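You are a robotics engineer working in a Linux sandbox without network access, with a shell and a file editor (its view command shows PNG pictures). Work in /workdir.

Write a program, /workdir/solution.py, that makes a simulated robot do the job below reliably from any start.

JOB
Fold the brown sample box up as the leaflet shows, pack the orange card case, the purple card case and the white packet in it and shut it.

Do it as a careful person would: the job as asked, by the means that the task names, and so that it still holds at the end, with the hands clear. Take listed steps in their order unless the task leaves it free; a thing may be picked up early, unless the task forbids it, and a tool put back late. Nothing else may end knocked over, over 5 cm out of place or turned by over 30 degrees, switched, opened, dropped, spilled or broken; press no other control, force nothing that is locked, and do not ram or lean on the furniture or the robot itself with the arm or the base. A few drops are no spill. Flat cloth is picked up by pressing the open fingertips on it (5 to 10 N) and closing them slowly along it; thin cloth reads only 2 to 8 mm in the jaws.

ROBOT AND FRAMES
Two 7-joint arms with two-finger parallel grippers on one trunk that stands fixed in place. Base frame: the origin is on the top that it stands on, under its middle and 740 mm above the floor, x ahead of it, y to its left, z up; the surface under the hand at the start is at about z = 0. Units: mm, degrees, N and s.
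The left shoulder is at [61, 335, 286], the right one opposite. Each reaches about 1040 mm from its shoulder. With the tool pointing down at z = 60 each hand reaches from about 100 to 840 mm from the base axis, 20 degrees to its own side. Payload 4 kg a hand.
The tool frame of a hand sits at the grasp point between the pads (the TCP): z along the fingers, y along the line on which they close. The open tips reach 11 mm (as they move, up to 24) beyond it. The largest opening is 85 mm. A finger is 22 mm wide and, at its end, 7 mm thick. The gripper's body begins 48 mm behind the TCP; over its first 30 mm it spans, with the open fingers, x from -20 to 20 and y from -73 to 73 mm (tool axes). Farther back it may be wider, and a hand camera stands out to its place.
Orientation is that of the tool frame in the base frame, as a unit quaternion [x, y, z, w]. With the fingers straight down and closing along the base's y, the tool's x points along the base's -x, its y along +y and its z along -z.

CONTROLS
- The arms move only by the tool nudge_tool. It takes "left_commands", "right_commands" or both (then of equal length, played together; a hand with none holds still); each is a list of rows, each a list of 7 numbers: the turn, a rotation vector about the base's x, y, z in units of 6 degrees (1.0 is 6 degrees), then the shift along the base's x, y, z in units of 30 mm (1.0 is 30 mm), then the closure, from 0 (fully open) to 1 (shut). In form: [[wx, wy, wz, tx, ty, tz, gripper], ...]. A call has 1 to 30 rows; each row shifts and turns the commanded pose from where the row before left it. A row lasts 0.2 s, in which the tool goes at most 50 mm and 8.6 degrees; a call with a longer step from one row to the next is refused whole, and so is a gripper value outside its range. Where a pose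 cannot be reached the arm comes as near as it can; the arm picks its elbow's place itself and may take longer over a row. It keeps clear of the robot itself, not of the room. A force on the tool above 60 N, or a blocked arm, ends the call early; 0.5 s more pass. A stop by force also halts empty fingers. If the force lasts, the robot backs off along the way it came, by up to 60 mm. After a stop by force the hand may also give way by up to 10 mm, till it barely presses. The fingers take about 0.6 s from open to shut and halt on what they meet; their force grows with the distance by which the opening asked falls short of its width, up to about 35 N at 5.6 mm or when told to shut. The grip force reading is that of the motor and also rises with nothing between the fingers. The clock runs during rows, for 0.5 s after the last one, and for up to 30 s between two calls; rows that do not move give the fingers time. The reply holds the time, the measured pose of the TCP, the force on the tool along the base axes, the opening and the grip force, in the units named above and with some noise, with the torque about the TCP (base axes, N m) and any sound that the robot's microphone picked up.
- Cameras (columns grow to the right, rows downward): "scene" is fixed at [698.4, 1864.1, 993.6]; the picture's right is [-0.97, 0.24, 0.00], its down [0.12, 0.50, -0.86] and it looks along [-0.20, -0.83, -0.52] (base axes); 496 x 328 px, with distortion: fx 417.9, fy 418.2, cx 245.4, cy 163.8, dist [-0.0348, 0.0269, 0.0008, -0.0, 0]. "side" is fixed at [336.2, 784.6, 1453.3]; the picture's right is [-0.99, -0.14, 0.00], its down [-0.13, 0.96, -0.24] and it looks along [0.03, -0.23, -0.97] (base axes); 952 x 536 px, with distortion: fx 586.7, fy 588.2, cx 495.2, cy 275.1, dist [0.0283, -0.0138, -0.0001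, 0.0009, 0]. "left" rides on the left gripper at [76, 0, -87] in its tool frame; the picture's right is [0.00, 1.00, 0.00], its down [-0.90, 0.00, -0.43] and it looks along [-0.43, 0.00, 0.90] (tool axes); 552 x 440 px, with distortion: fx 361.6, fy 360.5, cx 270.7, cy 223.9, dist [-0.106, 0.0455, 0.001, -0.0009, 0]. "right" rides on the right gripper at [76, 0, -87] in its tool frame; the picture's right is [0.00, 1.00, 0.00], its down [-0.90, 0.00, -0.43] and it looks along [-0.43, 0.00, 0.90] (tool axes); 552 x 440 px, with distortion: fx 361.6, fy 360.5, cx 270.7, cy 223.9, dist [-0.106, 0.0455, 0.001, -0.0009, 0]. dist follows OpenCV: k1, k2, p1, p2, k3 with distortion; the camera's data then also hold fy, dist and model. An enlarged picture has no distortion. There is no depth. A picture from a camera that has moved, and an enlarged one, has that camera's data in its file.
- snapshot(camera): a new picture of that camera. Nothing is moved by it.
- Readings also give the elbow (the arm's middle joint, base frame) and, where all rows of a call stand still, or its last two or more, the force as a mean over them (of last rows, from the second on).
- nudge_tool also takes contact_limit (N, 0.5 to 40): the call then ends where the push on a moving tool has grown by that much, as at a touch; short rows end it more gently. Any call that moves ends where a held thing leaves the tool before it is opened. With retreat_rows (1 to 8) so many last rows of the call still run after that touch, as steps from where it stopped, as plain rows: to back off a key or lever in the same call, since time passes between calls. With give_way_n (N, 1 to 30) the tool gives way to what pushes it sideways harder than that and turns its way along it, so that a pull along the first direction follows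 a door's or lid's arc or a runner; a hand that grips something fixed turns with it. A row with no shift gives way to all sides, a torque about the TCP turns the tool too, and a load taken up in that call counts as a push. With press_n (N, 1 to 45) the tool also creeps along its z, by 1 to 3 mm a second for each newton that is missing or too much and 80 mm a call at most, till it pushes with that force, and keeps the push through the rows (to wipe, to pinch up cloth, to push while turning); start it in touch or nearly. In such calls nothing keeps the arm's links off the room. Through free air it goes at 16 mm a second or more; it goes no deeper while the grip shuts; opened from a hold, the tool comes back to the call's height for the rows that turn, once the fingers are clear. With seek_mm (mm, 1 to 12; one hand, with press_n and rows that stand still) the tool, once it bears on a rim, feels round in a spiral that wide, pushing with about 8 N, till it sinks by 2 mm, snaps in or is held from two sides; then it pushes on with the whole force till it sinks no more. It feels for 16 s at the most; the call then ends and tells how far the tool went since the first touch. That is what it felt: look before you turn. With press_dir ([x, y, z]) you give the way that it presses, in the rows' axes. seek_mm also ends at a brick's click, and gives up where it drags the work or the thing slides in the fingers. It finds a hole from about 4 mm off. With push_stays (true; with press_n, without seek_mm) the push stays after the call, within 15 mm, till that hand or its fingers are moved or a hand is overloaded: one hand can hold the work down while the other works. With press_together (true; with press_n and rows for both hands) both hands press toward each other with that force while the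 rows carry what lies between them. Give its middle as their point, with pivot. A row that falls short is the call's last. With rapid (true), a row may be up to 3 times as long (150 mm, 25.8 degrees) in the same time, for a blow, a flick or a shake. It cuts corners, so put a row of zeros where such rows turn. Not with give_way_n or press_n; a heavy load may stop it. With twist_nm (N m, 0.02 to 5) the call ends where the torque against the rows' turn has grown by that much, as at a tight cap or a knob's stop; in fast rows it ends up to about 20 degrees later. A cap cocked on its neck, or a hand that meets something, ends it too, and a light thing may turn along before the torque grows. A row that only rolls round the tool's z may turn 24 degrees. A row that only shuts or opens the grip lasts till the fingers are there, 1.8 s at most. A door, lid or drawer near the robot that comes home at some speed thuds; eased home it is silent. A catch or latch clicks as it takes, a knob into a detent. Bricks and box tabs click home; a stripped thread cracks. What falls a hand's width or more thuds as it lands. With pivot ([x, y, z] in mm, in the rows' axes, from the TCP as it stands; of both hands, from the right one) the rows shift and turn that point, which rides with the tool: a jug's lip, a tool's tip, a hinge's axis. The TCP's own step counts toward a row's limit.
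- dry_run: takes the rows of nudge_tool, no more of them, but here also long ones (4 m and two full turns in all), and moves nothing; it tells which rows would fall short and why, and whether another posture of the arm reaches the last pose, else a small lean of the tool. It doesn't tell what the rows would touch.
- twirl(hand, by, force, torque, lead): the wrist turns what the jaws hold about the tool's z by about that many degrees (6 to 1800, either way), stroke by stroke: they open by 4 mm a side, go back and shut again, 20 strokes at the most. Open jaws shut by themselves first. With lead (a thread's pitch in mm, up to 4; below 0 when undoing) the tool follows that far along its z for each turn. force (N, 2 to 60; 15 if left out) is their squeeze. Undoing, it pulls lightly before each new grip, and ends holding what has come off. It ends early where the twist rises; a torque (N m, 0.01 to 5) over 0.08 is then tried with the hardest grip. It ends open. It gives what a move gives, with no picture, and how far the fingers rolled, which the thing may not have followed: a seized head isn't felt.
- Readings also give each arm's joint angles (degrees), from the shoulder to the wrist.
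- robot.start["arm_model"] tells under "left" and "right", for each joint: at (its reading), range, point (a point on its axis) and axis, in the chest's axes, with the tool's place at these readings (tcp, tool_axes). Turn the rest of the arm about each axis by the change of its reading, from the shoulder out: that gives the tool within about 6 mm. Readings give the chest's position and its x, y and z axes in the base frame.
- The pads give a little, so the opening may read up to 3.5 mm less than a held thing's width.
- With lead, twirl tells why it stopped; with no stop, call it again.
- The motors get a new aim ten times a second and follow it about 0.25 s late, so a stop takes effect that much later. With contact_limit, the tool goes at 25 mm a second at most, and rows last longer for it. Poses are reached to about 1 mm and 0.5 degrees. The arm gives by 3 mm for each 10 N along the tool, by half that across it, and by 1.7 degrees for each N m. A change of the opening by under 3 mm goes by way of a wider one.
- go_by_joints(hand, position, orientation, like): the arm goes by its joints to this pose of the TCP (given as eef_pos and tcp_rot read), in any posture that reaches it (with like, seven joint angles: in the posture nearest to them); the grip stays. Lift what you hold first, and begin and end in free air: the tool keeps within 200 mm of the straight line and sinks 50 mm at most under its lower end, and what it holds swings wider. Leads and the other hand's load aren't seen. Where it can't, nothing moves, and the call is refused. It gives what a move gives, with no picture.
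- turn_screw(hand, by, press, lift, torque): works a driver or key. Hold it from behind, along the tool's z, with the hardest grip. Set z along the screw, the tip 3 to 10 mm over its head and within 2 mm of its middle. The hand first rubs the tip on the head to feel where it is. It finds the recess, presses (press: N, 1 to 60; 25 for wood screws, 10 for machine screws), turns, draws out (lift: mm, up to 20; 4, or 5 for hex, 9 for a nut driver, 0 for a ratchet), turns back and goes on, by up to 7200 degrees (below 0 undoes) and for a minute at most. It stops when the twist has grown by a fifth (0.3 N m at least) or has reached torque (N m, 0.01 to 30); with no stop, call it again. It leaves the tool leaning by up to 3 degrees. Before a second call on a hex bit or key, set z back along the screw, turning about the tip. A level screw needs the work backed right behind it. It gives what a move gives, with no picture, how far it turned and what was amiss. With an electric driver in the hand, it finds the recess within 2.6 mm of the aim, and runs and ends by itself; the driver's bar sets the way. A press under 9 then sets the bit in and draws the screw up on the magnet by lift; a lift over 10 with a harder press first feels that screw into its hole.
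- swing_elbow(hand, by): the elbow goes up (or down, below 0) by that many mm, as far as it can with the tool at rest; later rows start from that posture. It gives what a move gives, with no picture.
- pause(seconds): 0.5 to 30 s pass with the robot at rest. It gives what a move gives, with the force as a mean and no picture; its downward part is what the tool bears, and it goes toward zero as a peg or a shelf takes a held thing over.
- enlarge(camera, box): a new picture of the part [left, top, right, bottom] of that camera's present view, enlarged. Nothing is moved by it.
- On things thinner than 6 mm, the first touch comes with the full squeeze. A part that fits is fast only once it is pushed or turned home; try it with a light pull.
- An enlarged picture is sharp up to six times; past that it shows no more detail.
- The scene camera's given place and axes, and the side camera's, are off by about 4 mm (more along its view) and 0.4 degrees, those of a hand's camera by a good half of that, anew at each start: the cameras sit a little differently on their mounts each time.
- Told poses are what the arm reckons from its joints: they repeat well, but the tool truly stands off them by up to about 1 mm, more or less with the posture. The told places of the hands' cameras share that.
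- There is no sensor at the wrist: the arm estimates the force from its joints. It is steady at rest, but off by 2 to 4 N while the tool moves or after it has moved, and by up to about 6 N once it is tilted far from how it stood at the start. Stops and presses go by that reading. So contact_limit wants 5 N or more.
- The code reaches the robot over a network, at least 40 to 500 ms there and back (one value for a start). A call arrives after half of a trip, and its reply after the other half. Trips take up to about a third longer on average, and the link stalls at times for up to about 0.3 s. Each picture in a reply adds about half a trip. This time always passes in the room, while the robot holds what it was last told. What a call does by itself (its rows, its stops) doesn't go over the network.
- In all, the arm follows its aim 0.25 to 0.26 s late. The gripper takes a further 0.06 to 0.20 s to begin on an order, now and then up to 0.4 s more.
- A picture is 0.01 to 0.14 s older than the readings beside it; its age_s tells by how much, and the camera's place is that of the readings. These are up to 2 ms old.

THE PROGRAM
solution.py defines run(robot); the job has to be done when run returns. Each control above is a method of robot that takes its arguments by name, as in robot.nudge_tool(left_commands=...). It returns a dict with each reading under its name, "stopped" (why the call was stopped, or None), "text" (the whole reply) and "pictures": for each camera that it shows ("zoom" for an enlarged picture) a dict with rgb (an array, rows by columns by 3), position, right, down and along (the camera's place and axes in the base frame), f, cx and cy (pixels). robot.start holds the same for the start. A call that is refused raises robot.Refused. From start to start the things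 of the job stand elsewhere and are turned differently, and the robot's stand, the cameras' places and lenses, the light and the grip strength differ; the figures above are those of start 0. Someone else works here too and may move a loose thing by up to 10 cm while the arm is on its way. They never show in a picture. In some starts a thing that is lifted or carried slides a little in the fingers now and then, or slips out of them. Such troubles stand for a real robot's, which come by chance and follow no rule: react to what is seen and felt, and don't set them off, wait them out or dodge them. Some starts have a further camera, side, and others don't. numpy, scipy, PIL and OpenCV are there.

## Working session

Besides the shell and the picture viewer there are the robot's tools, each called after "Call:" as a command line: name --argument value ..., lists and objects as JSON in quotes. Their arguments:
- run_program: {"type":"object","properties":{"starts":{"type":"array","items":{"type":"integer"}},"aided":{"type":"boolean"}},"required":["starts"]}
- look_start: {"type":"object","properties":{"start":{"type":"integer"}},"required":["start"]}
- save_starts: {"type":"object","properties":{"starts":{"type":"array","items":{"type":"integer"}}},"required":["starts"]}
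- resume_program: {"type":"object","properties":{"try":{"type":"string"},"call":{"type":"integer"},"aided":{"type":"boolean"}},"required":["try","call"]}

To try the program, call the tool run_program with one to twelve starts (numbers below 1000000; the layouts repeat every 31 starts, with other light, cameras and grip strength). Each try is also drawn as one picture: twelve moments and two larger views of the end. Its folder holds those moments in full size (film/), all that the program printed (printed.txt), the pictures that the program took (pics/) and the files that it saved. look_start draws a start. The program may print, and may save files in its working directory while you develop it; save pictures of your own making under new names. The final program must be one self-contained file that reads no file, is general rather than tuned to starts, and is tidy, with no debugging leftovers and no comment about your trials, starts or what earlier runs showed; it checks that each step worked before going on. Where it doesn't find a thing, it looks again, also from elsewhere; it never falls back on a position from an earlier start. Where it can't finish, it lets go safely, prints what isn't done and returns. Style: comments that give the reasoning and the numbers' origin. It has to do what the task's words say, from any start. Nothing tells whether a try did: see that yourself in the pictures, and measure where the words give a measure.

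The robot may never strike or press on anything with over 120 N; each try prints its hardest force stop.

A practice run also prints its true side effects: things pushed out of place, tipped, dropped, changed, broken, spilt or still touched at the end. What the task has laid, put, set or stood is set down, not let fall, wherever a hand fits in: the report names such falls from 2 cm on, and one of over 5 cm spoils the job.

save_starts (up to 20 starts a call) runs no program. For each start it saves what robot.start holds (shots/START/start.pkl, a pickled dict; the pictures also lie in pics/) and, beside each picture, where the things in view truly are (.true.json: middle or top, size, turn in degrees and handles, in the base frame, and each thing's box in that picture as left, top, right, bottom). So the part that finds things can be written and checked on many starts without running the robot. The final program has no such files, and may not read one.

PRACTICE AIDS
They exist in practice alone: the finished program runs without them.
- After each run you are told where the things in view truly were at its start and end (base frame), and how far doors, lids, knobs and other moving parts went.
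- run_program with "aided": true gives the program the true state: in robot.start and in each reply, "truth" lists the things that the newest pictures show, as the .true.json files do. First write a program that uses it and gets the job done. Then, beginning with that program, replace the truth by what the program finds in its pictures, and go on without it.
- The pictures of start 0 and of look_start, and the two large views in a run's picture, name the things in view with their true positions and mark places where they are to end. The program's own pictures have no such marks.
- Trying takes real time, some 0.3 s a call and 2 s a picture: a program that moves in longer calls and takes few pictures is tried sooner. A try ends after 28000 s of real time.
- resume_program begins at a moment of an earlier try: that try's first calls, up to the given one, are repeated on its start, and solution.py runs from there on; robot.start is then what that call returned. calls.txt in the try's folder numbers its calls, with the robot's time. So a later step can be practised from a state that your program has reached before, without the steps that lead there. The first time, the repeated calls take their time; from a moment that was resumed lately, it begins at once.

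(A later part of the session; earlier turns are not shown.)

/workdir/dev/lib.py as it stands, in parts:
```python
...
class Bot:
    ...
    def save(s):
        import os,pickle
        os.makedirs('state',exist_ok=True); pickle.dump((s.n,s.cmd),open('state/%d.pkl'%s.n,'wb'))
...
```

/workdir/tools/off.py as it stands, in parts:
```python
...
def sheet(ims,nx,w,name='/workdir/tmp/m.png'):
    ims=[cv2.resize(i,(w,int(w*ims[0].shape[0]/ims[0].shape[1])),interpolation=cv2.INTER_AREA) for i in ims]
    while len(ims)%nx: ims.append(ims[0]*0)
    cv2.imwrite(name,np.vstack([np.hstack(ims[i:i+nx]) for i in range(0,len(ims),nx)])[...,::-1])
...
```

View /workdir/runs/101_start182/film.png

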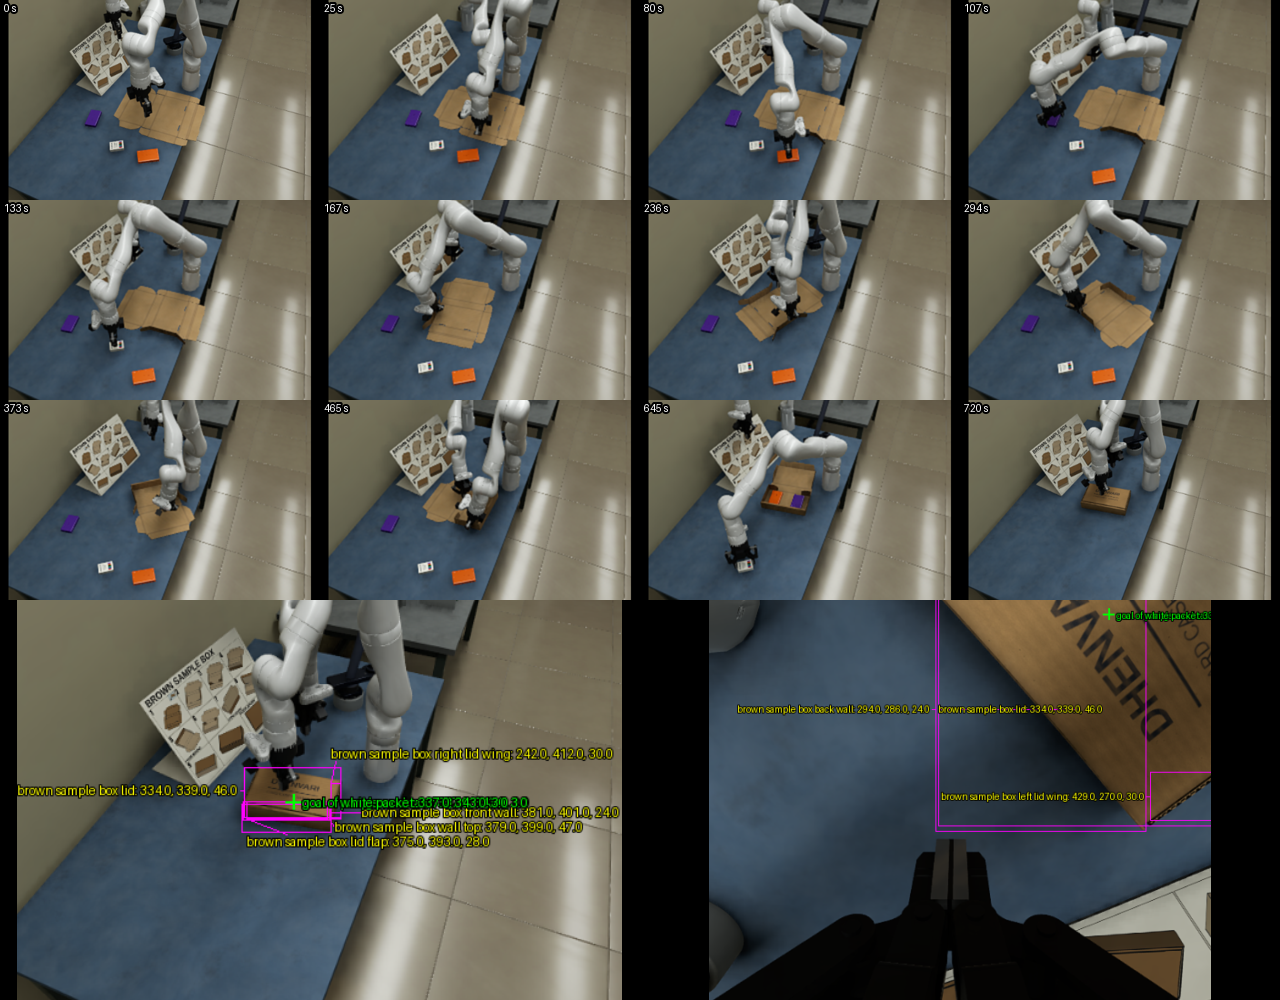

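```bash
cd /workdir && ls runs/101_start182 runs/101_start182/film && ls runs/101_start182/pics | tail -30 && tail -5 runs/101_start182/calls.txt | cut -c1-300; for d in runs/101_*; do echo $d $(cat $d/printed.txt); done
```

```text
runs/101_start182:
calls.txt
film
film.png
pics
printed.txt
solution.py

runs/101_start182/film:
00_0s.png
01_25s.png
02_80s.png
03_107s.png
04_133s.png
05_167s.png
06_236s.png
07_294s.png
08_373s.png
09_465s.png
10_645s.png
11_720s.png
487_right.json
487_right.png
488_left.json
488_left.png
489_zoom.json
489_zoom.png
492_zoom.json
492_zoom.png
493_right.json
493_right.png
494_left.json
494_left.png
495_zoom.json
495_zoom.png
497_zoom.json
497_zoom.png
498_right.json
498_right.png
499_left.json
499_left.png
500_zoom.json
500_zoom.png
514_zoom.json
514_zoom.png
515_right.json
515_right.png
516_left.json
516_left.png
517_zoom.json
517_zoom.png
468 715.3 s snapshot
469 715.6 s snapshot
470 716.0 s enlarge
471 718.5 s nudge_tool
472 719.6 s nudge_tool
runs/101_start155 The box is folded, packed and shut.
runs/101_start158 The box is folded, packed and shut.
runs/101_start160 The box is folded, packed and shut.
runs/101_start163 The box is folded, packed and shut.
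runs/101_start166 The box is folded, packed and shut.
runs/101_start169 The box is folded, packed and shut.
runs/101_start170 The box is folded, packed and shut.
runs/101_start173 The box is folded, packed and shut.
runs/101_start176 The box is folded, packed and shut.
runs/101_start179 The box is folded, packed and shut.
runs/101_start182 The box is folded, packed and shut.
runs/101_start185 The box is folded, packed and shut.
```

```bash
cd /workdir && cat > tmp/sheet.py <<'E'
import sys,glob,os
from PIL import Image, ImageDraw
d=sys.argv[1]; n=int(sys.argv[2])
fs=sorted(glob.glob(d+'/pics/*.png'))[-n:]
W,H=320,240
cols=5; rows=(len(fs)+cols-1)//cols
S=Image.new('RGB',(W*cols,H*rows))
for i,f in enumerate(fs):
    im=Image.open(f).convert('RGB'); im.thumbnail((W,H))
    ImageDraw.Draw(im).text((2,2),os.path.basename(f),fill=(255,255,0))
    S.paste(im,(W*(i%cols),H*(i//cols)))
S.save('tmp/sheet.png')
E
timeout 60 python3 tmp/sheet.py runs/101_start182 25
```

```text
(no output)
```

View /workdir/tmp/sheet.png

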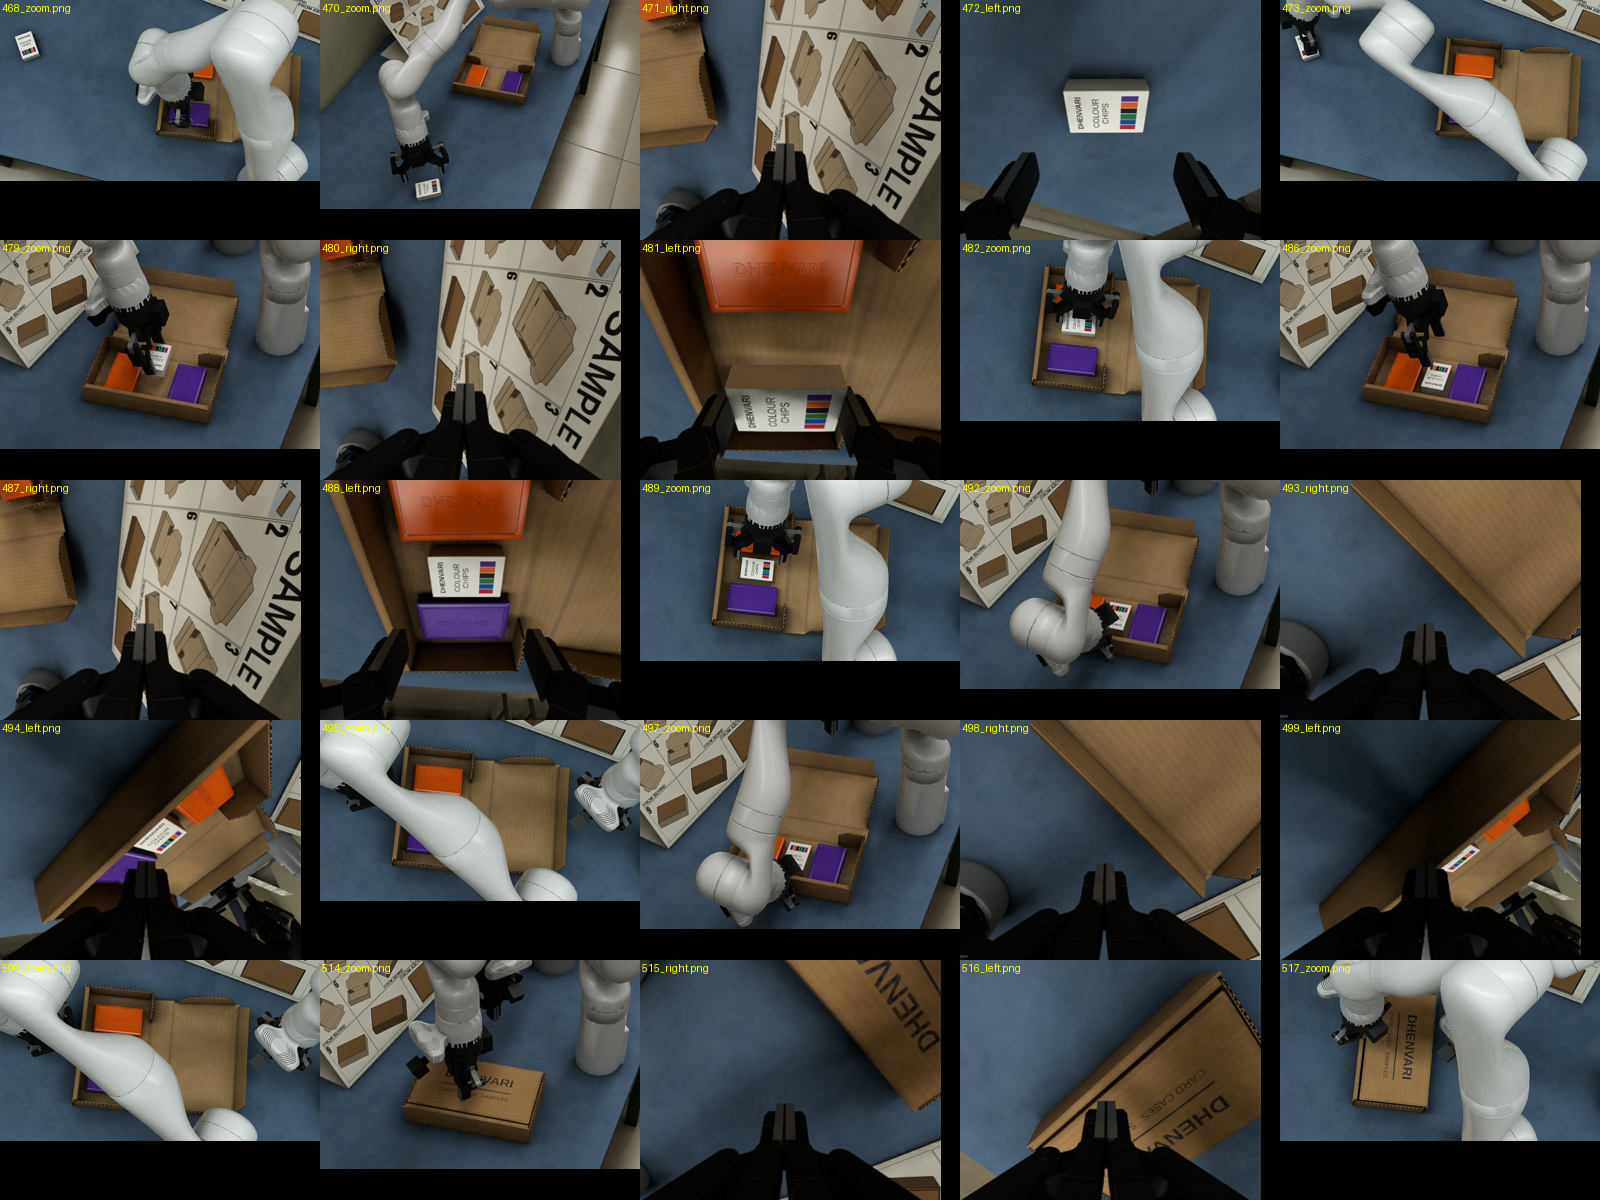

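```bash
cd /workdir && wc -c solution.py && sed -n 1,470p solution.py
```

```text
136762 solution.py
"""Folds the brown sample box as the leaflet shows, packs the two card cases and the packet, and shuts it.

The box is modelled as panels joined by creases, and the model is fitted to the edges in all cameras'
pictures before and after every step. For each fold one hand pins the card to the table while the other
one's shut fingers push a panel past its angle, since card springs back. Which hand does what, and where
the box has to lie for that, is planned with a model of the arms, the wall and the leaflet.

The parts, in order: geometry; the box; the arms; moving the hands; reading the pictures; the strokes
and their planning; the job itself. Units are mm, degrees and N throughout.
"""
import collections
import copy
import functools
import itertools
import math

import cv2
import numpy as np
from scipy.linalg import block_diag
from scipy.spatial.distance import cdist
from scipy.spatial.transform import Rotation

X, Y, Z = np.eye(3)
HANDS = ("left", "right")
OTHER = {"left": "right", "right": "left"}


class Trouble(Exception):
    """A step could not be done; the text says which."""


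# ---------------------------------------------------------------- geometry

def unit(v):
    v = np.asarray(v, float)
    return v / np.maximum(np.sqrt(dot(v, v)), 1e-9)[..., None]


def dot(a, b):
    return np.einsum("...i,...i->...", a, b)


def cos(degrees):
    return np.cos(np.radians(degrees))


def sin(degrees):
    return np.sin(np.radians(degrees))


def wrap(degrees):
    return (degrees + 180) % 360 - 180


def bearing(v):
    v = np.asarray(v, float)
    return np.degrees(np.arctan2(v[..., 1], v[..., 0]))


def level(degrees):
    """The level unit vector with this bearing."""
    degrees = np.asarray(degrees, float)
    return np.stack([cos(degrees), sin(degrees), np.zeros_like(degrees)], axis=-1)


def turn(vector):
    """The rotation matrix of a rotation vector in degrees."""
    return Rotation.from_rotvec(np.radians(vector)).as_matrix()


def turn_vector(matrix):
    return np.degrees(Rotation.from_matrix(matrix).as_rotvec())


def downward(camera, lean=(0.0, 0.0, 0.0)):
    """Tool axes with the fingers down, the camera on the side with that bearing and
    the wrist leaning over by the level vector `lean` (degrees)."""
    x = level(camera)
    z = np.broadcast_to(-Z, x.shape)
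    return turn(np.cross(Z, lean)) @ np.stack([x, np.cross(z, x), z], axis=-1)


def corners_of(xs, ys, zs):
    return np.array(list(itertools.product(xs, ys, zs)), float)


def grid(xs, ys):
    """Points on the table's plane, x along the columns."""
    x, y = np.meshgrid(xs, ys)
    return np.stack([x, y, np.zeros_like(x)], axis=-1).astype(float)


def outside(points, solid):
    """How far points lie outside a convex solid, which is rows of outward normal and offset."""
    return functools.reduce(np.maximum, (points[..., :3] @ face[:3] - face[3] for face in solid))


class Frame:
    """The place and turn of a thing that lies level."""

    def __init__(self, x, y, yaw, z=0.0):
        self.origin = np.array([x, y, z], float)
        self.yaw = yaw
        self.axes = np.array([[cos(yaw), -sin(yaw), 0], [sin(yaw), cos(yaw), 0], Z])

    def point(self, local):
        return self.origin + np.asarray(local, float) @ self.axes.T

    def local(self, point):
        return (np.asarray(point, float) - self.origin) @ self.axes

    def motions(self, points, _):
        """How points of the thing move with its x, y and yaw."""
        return np.stack(np.broadcast_arrays(X, Y, np.radians(np.cross(Z, points - self.origin))), axis=1)


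def moved(before, after, lever=150.0):
    """How far a thing has moved, at a point that far from its middle."""
    return np.linalg.norm(after.origin - before.origin) + lever * math.radians(abs(wrap(after.yaw - before.yaw)))


# ---------------------------------------------------------------- the box

# The box's own frame: origin on the table under the middle of the floor, x along its
# width, y toward the lid. All sizes are measured on pictures of the flat blank.
CARD = 3.0                       # thickness; the creases lie in its middle
HALF_X, HALF_Y = 121.5, 71.5     # floor, to its creases
WALL = 45.0                      # height of the walls
EAR_Y = 68.0                     # where the ears hinge on the sides
TOP, INNER = 7.0, 42.0           # wall top and inner wall, without the tabs
LID_X, LID = 117.0, 133.0        # half width and depth of the lid
FLAP = 37.0                      # lid flap and lid wings
FRONT_CREASE = -HALF_Y - WALL
LID_CREASE = HALF_Y + WALL
FLAP_CREASE = LID_CREASE + LID
SIDES = {"left": -1, "right": 1}


def both_halves(half):
    return half + [(-x, y) for x, y in reversed(half)]


def make_panels():
    """name: (panel it hangs on, point of the crease, direction away from the crease, outline)"""
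    panels = {
        "floor": (None, (0, HALF_Y), -Y, both_halves([(122.5, -71.5), (122.5, 71.5)])),
        "front wall": ("floor", (0, -HALF_Y), -Y, both_halves([(122.5, -71.5), (122.5, -117)])),
        "wall top": ("front wall", (0, FRONT_CREASE), -Y, both_halves([(118.7, -116.5), (118.3, -123.5)])),
        "inner wall": ("wall top", (0, FRONT_CREASE - TOP), -Y, both_halves(
            [(118.3, -123.5), (116, -166), (84.6, -166), (82.7, -169), (52, -169), (49.6, -166)])),
        "back wall": ("floor", (0, HALF_Y), Y, both_halves([(122, 71.5), (122, 117.5)])),
        "lid": ("back wall", (0, LID_CREASE), Y, both_halves([(117.6, 116.5), (117.6, 250.5)])),
        "lid flap": ("lid", (0, FLAP_CREASE), Y, both_halves([(112, 249.5), (100.5, 286.7)])),
    }
    for side, s in SIDES.items():
        def mirrored(outline):
            return [(s * x, y) for x, y in outline]
        panels[side + " side"] = ("floor", (s * HALF_X, 0), s * X, mirrored(
            [(121.5, -68.8), (166.5, -68.8), (166.5, 68.8), (121.5, 68.8)]))
        panels[side + " front ear"] = (side + " side", (0, -EAR_Y), -Y, mirrored(
            [(124.8, -68), (164.7, -68), (164.7, -107), (155, -126.3), (124.8, -126.3)]))
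        panels[side + " back ear"] = (side + " side", (0, EAR_Y), Y, mirrored(
            [(124.8, 68), (164.7, 68), (164.7, 101.2), (154.8, 121), (124.8, 121)]))
        panels[side + " lid wing"] = ("lid", (s * LID_X, 0), s * X, mirrored(
            [(117, 123.6), (124.8, 125.1), (132.1, 130), (139.7, 138.4), (147.1, 150.3),
             (154.2, 164.3), (154.2, 229), (117, 243.5)]))
    return panels


PANELS = make_panels()


def hangs_on(name, crease):
    """Whether a panel moves with that panel's crease."""
    return name is not None and (name == crease or hangs_on(PANELS[name][0], crease))


HANGS_ON = np.array([[hangs_on(name, crease) for crease in PANELS] for name in PANELS])
# Once the inner wall is rolled in, it holds all of these square.
SQUARED = dict.fromkeys(("front wall", "wall top", "inner wall", "left side", "right side", "left front ear", "right front ear"), 90.0)


class Box(Frame):
    """Where the box lies and how far each crease is folded (degrees from flat)."""

    name = "brown sample box"

    def __init__(self, x, y, yaw, folds=None):
        super().__init__(x, y, yaw)
        self.folds = {**dict.fromkeys(PANELS, 0.0), **(folds or {})}

    def at(self, x, y, yaw):
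        return Box(x, y, yaw, self.folds)

    def folded(self, folds):
        return Box(*self.origin[:2], self.yaw, {**self.folds, **folds})

    def rolled(self):
        return self.folds["front wall"] > 80 and self.folds["wall top"] + self.folds["inner wall"] > 155

    def pinned(self, y):
        """The box as it stands while it is pinned to the table there: behind the floor, that tips the tray up."""
        if y < HALF_Y:
            return self
        lid = self.folds["lid"] * (y < LID_CREASE)
        bend = self.folds["back wall"] + self.folds["lid"] - lid
        return self.folded({"floor": bend, "back wall": bend, "lid": lid})

    def bears(self, point):
        """Whether a panel that lies flat is under this point."""
        return any(outline[:, 2].max() < 2 * CARD and cv2.pointPolygonTest(outline[:, :2].astype(np.float32), tuple(point[:2]), False) > 0
                   for outline in map(self.outline, PANELS))

    def placing(self, name):
        """Rotation and shift that take a panel from the flat blank to its place."""
        parent, crease, away, _ = PANELS[name]
        axes, origin = self.placing(parent) if parent else (self.axes, self.origin)
        fold = turn(self.folds[name] * np.cross(away, Z))
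        hinge = np.array([*crease, CARD / 2])
        return axes @ fold, origin + axes @ (hinge - fold @ hinge)

    def placings(self):
        return tuple(map(np.array, zip(*map(self.placing, PANELS))))

    def stepped(self, step):
        """The box with its numbers changed: x, y, yaw and the folds."""
        return Box(*(self.origin[:2] + step[:2]), self.yaw + step[2], {name: self.folds[name] + more for name, more in zip(PANELS, step[3:])})

    def motions(self, points, panels):
        """How points on these panels move with each of the box's numbers."""
        axes, origins = self.placings
        hinges = origins + dot(axes, np.array([[(*panel[1], CARD / 2)] for panel in PANELS.values()]))
        creases = dot(axes, np.array([[np.cross(panel[2], Z)] for panel in PANELS.values()]))
        folding = np.radians(np.cross(creases, points[:, None] - hinges)) * HANGS_ON[panels, :, None]
        return np.concatenate([super().motions(points, panels), folding], axis=1)

    def on_panel(self, name, flat, depth=CARD / 2):
        """Where points of the flat blank now are; depth 0 is the box's outer face."""
        axes, origin = self.placing(name)
        flat = np.asarray(flat, float)
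        return origin + np.concatenate([flat, np.full((*flat.shape[:-1], 1), depth)], axis=-1) @ axes.T

    def outline(self, name, depth=CARD / 2):
        return self.on_panel(name, PANELS[name][3], depth)

    def cloud(self):
        """Points all over the card, to keep the hands off it."""
        return self.point(folded_points(tuple(self.folds.items())))


@functools.lru_cache(maxsize=500)
def folded_points(folds):
    box = Box(0, 0, 0, dict(folds))
    return np.vstack([box.on_panel(name, cover(panel[3])) for name, panel in PANELS.items()])


def cover(outline, spacing=24.0):
    """Points on the rim and the face of an outline, at most `spacing` apart."""
    corners = np.array(outline, float)
    rim = [a + (b - a) * t for a, b in zip(corners, np.roll(corners, -1, axis=0))
           for t in np.linspace(0, 1, math.ceil(np.linalg.norm(b - a) / spacing), endpoint=False)]
    low, high = corners.min(0), corners.max(0)
    xs, ys = (np.linspace(a, b, math.ceil((b - a) / spacing) + 1)[1:-1] for a, b in zip(low, high))
    face = [(x, y) for x in xs for y in ys if cv2.pointPolygonTest(corners.astype(np.float32), (x, y), False) > 0]
    return np.array(rim + face)


# Width, length and height of what is packed.
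SIZES = {"orange card case": (59, 99, 18), "purple card case": (59, 99, 18), "white packet": (44, 66, 20)}


class Item(Frame):
    """A thing to pack: origin under its middle, x along its width."""

    def __init__(self, name, x, y, yaw, z=0.0):
        super().__init__(x, y, yaw, z)
        self.name, self.size = name, np.array(SIZES[name], float)

    def at(self, x, y, yaw):
        return Item(self.name, x, y, yaw, self.origin[2])

    @property
    def placings(self):
        return self.axes[None], self.origin[None]

    def stepped(self, step):
        return self.at(*(self.origin[:2] + step[:2]), self.yaw + step[2])

    def corners(self, margin=0.0):
        return self.point(corners_of((-1, 1), (-1, 1), (-1, 1)) * (self.size / 2 + margin) + self.size[2] / 2 * Z)

    def balls(self):
        half = (self.size - self.size[2]) / 2
        spots = grid(np.linspace(-half[0], half[0], 3), np.linspace(-half[1], half[1], 5)).reshape(-1, 3)
        return as_balls(self.point(spots + self.size[2] / 2 * Z), 0.7 * self.size[2])


# ---------------------------------------------------------------- the arms and the room

# Link lengths and joint ranges follow robot.start["arm_model"].
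SHOULDER = {"left": np.array([60.0, 330.0, 286.0]), "right": np.array([60.0, -330.0, 286.0])}
UPPER_ARM, FOREARM, WRIST = 420.8, 314.4, 309.5
FOLDED_REACH = 243.0             # shoulder to wrist with the elbow at its 145 degree limit
# N mm per radian, and mm per N for the tool itself: fitted to presses on the table in many postures.
JOINT_STIFFNESS = np.array([890e3] * 4 + [516e3] * 3)
GIVE_ALONG, GIVE_ACROSS = 0.28, 0.08
MOST_LEAD = 35.0                 # the robot counts as blocked when it is sent 40 mm beyond where it is
FULL_GAP = 85.0
TIP_X, TIP_Y = 11.0, 6.3         # half size of the two shut fingertips; one finger is TIP_Y thick

# The hand and the mast as balls (x, y, z, radius), fitted to their pictures.
HAND_BALLS = np.array([
    (0, 0, -85, 42), (0, 0, -130, 44), (0, 42, -65, 24), (0, -42, -65, 24),
    (80, 0, -98, 28), (-50, 0, -115, 18), (50, 0, -168, 36),
    (0, 0, -175, 44), (0, 0, -220, 46), (0, 0, -265, 48), (0, 0, -WRIST, 54)], float)
MAST_BALLS = np.array([(0, 0, 30, 45), (35, 0, 75, 32), (-70, 0, 65, 36)]
                      + [(10 - 0.25 * z, 0, z, 26) for z in range(100, 1000, 45)], float)
# The links' balls as shares of wrist, elbow and shoulder, and the arms' columns. They are a little
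# larger than the arms look, since the robot refuses to bring its own parts closer than that.
LINK_BALLS = np.array([(1 - t, t, 0, 53) for t in (0.2, 0.4, 0.6, 0.8)] + [(0, 1 - t, t, 60) for t in np.arange(6) / 6])
BASE_BALLS = np.array([(*SHOULDER[hand][:2], z, 62) for hand in HANDS for z in (40, 120, 200, 286)])
FEET = [(60, 330, 50), (60, -330, 50), (15, 0, 55), (-60, 0, 45)]      # of the arms and the mast
FINGERS, GRIPPER, ELBOW = 4, 11, 19     # an arm's balls run from the fingers by the gripper to the elbow


def tip_reach(gap):
    """How far the fingertips stand beyond the TCP: they swing on 57.5 mm links."""
    return math.sqrt(57.5 ** 2 - (gap / 2 - 5.7) ** 2) - 33.8


def tip_extent(axes, direction):
    """How far the shut fingertips' rim stands out from the tool's axis in a direction."""
    return TIP_X * np.abs(direction @ axes[:, 0]) + TIP_Y * np.abs(direction @ axes[:, 1])


def arm_posture(hand, tcp, axes, elbow=None):
    """For tool poses (n of them): the wrist, the elbow, the slack to the joint limits in mm and the
    last joint's roll. The elbow is taken at its highest place unless it is given."""
    shoulder, along = SHOULDER[hand], axes[:, :, 2]
    wrist = tcp - WRIST * along
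    out = wrist - shoulder
    reach = np.sqrt(dot(out, out))
    if elbow is None:
        toward = out / reach[:, None]
        ahead = np.clip((UPPER_ARM ** 2 - FOREARM ** 2 + reach ** 2) / (2 * reach), -UPPER_ARM, UPPER_ARM)
        elbow = shoulder + ahead[:, None] * toward + np.sqrt(UPPER_ARM ** 2 - ahead ** 2)[:, None] * unit(Z - toward * toward[:, 2:])
    forearm = np.einsum("ni,nij->jn", unit(wrist - elbow), axes)
    bend, roll = np.degrees(np.arccos(np.clip(forearm[2], -1, 1))), bearing(forearm.T)
    # The wrist bends by 117 degrees at most. The elbow is thrown aside when the wrist is nearly
    # straight or right over the shoulder, and from about 150 degrees of roll on.
    return wrist, elbow, np.min([UPPER_ARM + FOREARM - reach, reach - FOLDED_REACH, np.hypot(out[:, 0], out[:, 1]) - 130,
                                 4 * (117 - bend), 4 * (bend - 22), 2 * (150 - np.abs(roll))], axis=0), roll


def hand_balls(tcp, axes, gap=0.0):
    """The hand as balls, for n tool poses."""
    fingers = [(0, s * y, tip_reach(gap) - back, radius) for s in (-1, 1) for y, back, radius in ((gap / 2, 14, 11), (gap * 0.37 + 20, 52, 18))]
    return placed_balls(np.vstack([fingers, HAND_BALLS]), tcp, axes)


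def placed_balls(local, tcp, axes):
    balls = np.repeat(local[None], len(tcp), axis=0)
    balls[..., :3] = tcp[:, None] + local[:, :3] @ axes.transpose(0, 2, 1)
    return balls


def arm_shape(hand, tcp, axes, gap=0.0, elbow=None):
    """The moving part of the arm as balls, and the slack to its joint limits."""
    tcp, axes = np.reshape(tcp, (-1, 3)), np.reshape(axes, (-1, 3, 3))
    wrist, elbow, slack, _ = arm_posture(hand, tcp, axes, elbow)
    joints = np.stack(np.broadcast_arrays(wrist, elbow, SHOULDER[hand]), axis=1)
    links = np.repeat(LINK_BALLS[None], len(tcp), axis=0)
    links[..., :3] = LINK_BALLS[:, :3] @ joints
    return np.concatenate([hand_balls(tcp, axes, gap), links], axis=1), slack


class Chain:
    """An arm's joints. The robot takes the least joint motion for each row, so that the elbow
    drifts from its highest place; this rehearses where it goes."""

    def __init__(self, model, chest):
        self.points, self.axes = np.array(model["point"]) + chest, unit(model["axis"])
        self.readings, self.tcp = np.array(model["at"]), np.array(model["tcp"]) + chest

    def place(self, angles):
        """The joints' points and axes, the TCP and the tool's turn from the model's posture."""
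        rotation, shift, points, axes = np.eye(3), np.zeros(3), [], []
        for point, axis, joint in zip(self.points, self.axes, turn(self.axes * (angles - self.readings)[:, None])):
            points.append(rotation @ point + shift)
            axes.append(rotation @ axis)
            rotation, shift = rotation @ joint, shift + rotation @ (point - joint @ point)
        return np.array(points), np.array(axes), rotation @ self.tcp + shift, rotation

    def rehearse(self, angles, poses):
        """The joints' points and axes at each pose; the arm has the first pose at these angles."""
        angles = np.array(angles, float)
        _, _, first_tcp, first_turn = self.place(angles)
        postures = []
        for pose in poses:
            for _ in range(2):
                points, axes, tcp, rotation = self.place(angles)
                error = np.concatenate([(first_tcp + pose.tcp - poses[0].tcp - tcp) / 1000, np.radians(
                    turn_vector(pose.axes @ poses[0].axes.T @ first_turn @ rotation.T))])
                jacobian = np.vstack([np.cross(axes, tcp - points).T / 1000, axes.T])
                angles = angles + np.degrees(jacobian.T @ np.linalg.solve(jacobian @ jacobian.T + 1e-4 * np.eye(6), error))
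            postures.append((points, axes))
        return postures


def yielding(posture, pose):
    """How far beyond a contact the tool has to be sent to give it the pose's push."""
    levers = np.cross(posture[1], pose.tip - posture[0])
    along = pose.axes[:, 2]
    lead = (levers @ pose.push / JOINT_STIFFNESS) @ levers + GIVE_ACROSS * pose.push + (GIVE_ALONG - GIVE_ACROSS) * along * (along @ pose.push)
    return lead * MOST_LEAD / max(np.linalg.norm(lead), MOST_LEAD)


def strength(hand, tips, pushes):
    """A score like a clearance: 12 where the arm just gives these pushes within its lead, and 0
    where a tenth is missing. The give grows with the square of the distance from the shoulder."""
    force = np.maximum(np.linalg.norm(pushes, axis=-1), 1.0)
    furthest = 1000 * np.sqrt((MOST_LEAD / force - GIVE_ALONG) / 1.55)
    return 12 + (furthest - np.linalg.norm((tips - SHOULDER[hand])[:, :2], axis=1)) / 4


def gaps(balls, others):
    """For each of n sets of balls, the least gap to one set of other balls."""
    a, b = balls.astype(np.float32), others.reshape(-1, 4).astype(np.float32)
    square = dot(a[..., :3], a[..., :3])[..., None] + dot(b[:, :3], b[:, :3]) - 2 * a[..., :3] @ b[:, :3].T
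    return (np.min(np.sqrt(np.maximum(square, 0)) - b[:, 3], axis=-1) - a[..., 3]).min(axis=-1)


def as_balls(points, radius=0.0):
    return np.column_stack([points, np.full(len(points), radius)])


class Room:
    """The table's outline, the convex solids that must not be touched, and the corners of those that block the view."""

    def __init__(self, table=None, solids=(), screens=()):
        self.table, self.solids, self.screens = table, list(solids), list(screens)

    def gaps(self, balls):
        """For each of n arms, the least gap to the room, the mast and the columns."""
        least = np.min([gaps(balls, MAST_BALLS), gaps(balls[:, :ELBOW], BASE_BALLS),
                        np.min(balls[:, FINGERS:, 2] - balls[:, FINGERS:, 3], axis=1) + 20], axis=0)
        for solid in self.solids:
            least = np.minimum(least, np.min(outside(balls, solid) - balls[..., 3], axis=1))
        return least

    def floor_gaps(self, points, beneath=False):
        """How far points on the table are from what stands on it. With `beneath`, low ones may lie under the feet."""
        feet = [np.hypot(points[..., 0] - x, points[..., 1] - y) - radius + 1000 * (beneath & (points[..., 2] < CARD)) for x, y, radius in FEET]
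        return np.min(feet + [outside(points[..., :3] * (1, 1, 0), solid) for solid in self.solids], axis=0)


# ---------------------------------------------------------------- moving the hands

LEAST_APART = 0.0                # between the two arms' balls, which are a little oversize
NO_PUSH = np.zeros(3)


class Pose:
    """A place of the TCP, the tool's axes, the opening of the jaws and the force that the tips exert."""

    push = NO_PUSH

    def __init__(self, tcp, axes, gap=0.0, push=NO_PUSH):
        self.tcp, self.axes, self.gap, self.push = np.array(tcp, float), np.array(axes, float), float(gap), np.array(push, float)
```

```bash
cd /workdir && grep -n -i -E "trial|\btry\b|tries|earlier run|\brun [0-9]|start [0-9]|truth|debug|log\(|open\(|pickle|imwrite|practice|tuned|observed|showed" solution.py | cut -c1-200
```

```text
670:            # At rest in free air the reading is the truth; later rows are steps from it.
683:    red, green, blue = np.moveaxis(np.log(rgb + 3), -1, 0)
1667:    """The lid's angle at which the flap is taken in hand; it is lower already on a second try."""
1676:    still bent from an earlier try; that one is pushed beside its crease, as soon as the hand fits in there."""
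2029:TRIES = 4                        # at any one step
2145:        for _ in range(TRIES):
2220:        for _ in range(2 * TRIES):
2279:            # The card is 3 mm thick and the hand's height is known to 1 mm, so further tries vary it.
2281:            for tries, higher in enumerate((0.0, -1.0, 1.0, 0.0, 3.0)):
2291:                if stroke.done(self.box.folds, self.hands.clicks, 1.5 * tries):
2305:        try:
2312:        """One try at the first of these carries that has a way. Returns it, or None if none has."""
2325:        try:
2339:        try:
2368:        for _ in range(2 * TRIES):
2382:        for _ in range(4 * TRIES):
2394:        for _ in range(TRIES):
2402:                self.reopen()
2407:    def reopen(self):
2421:        for _ in range(2 * TRIES):
2467:        try:
2489:    try:
```

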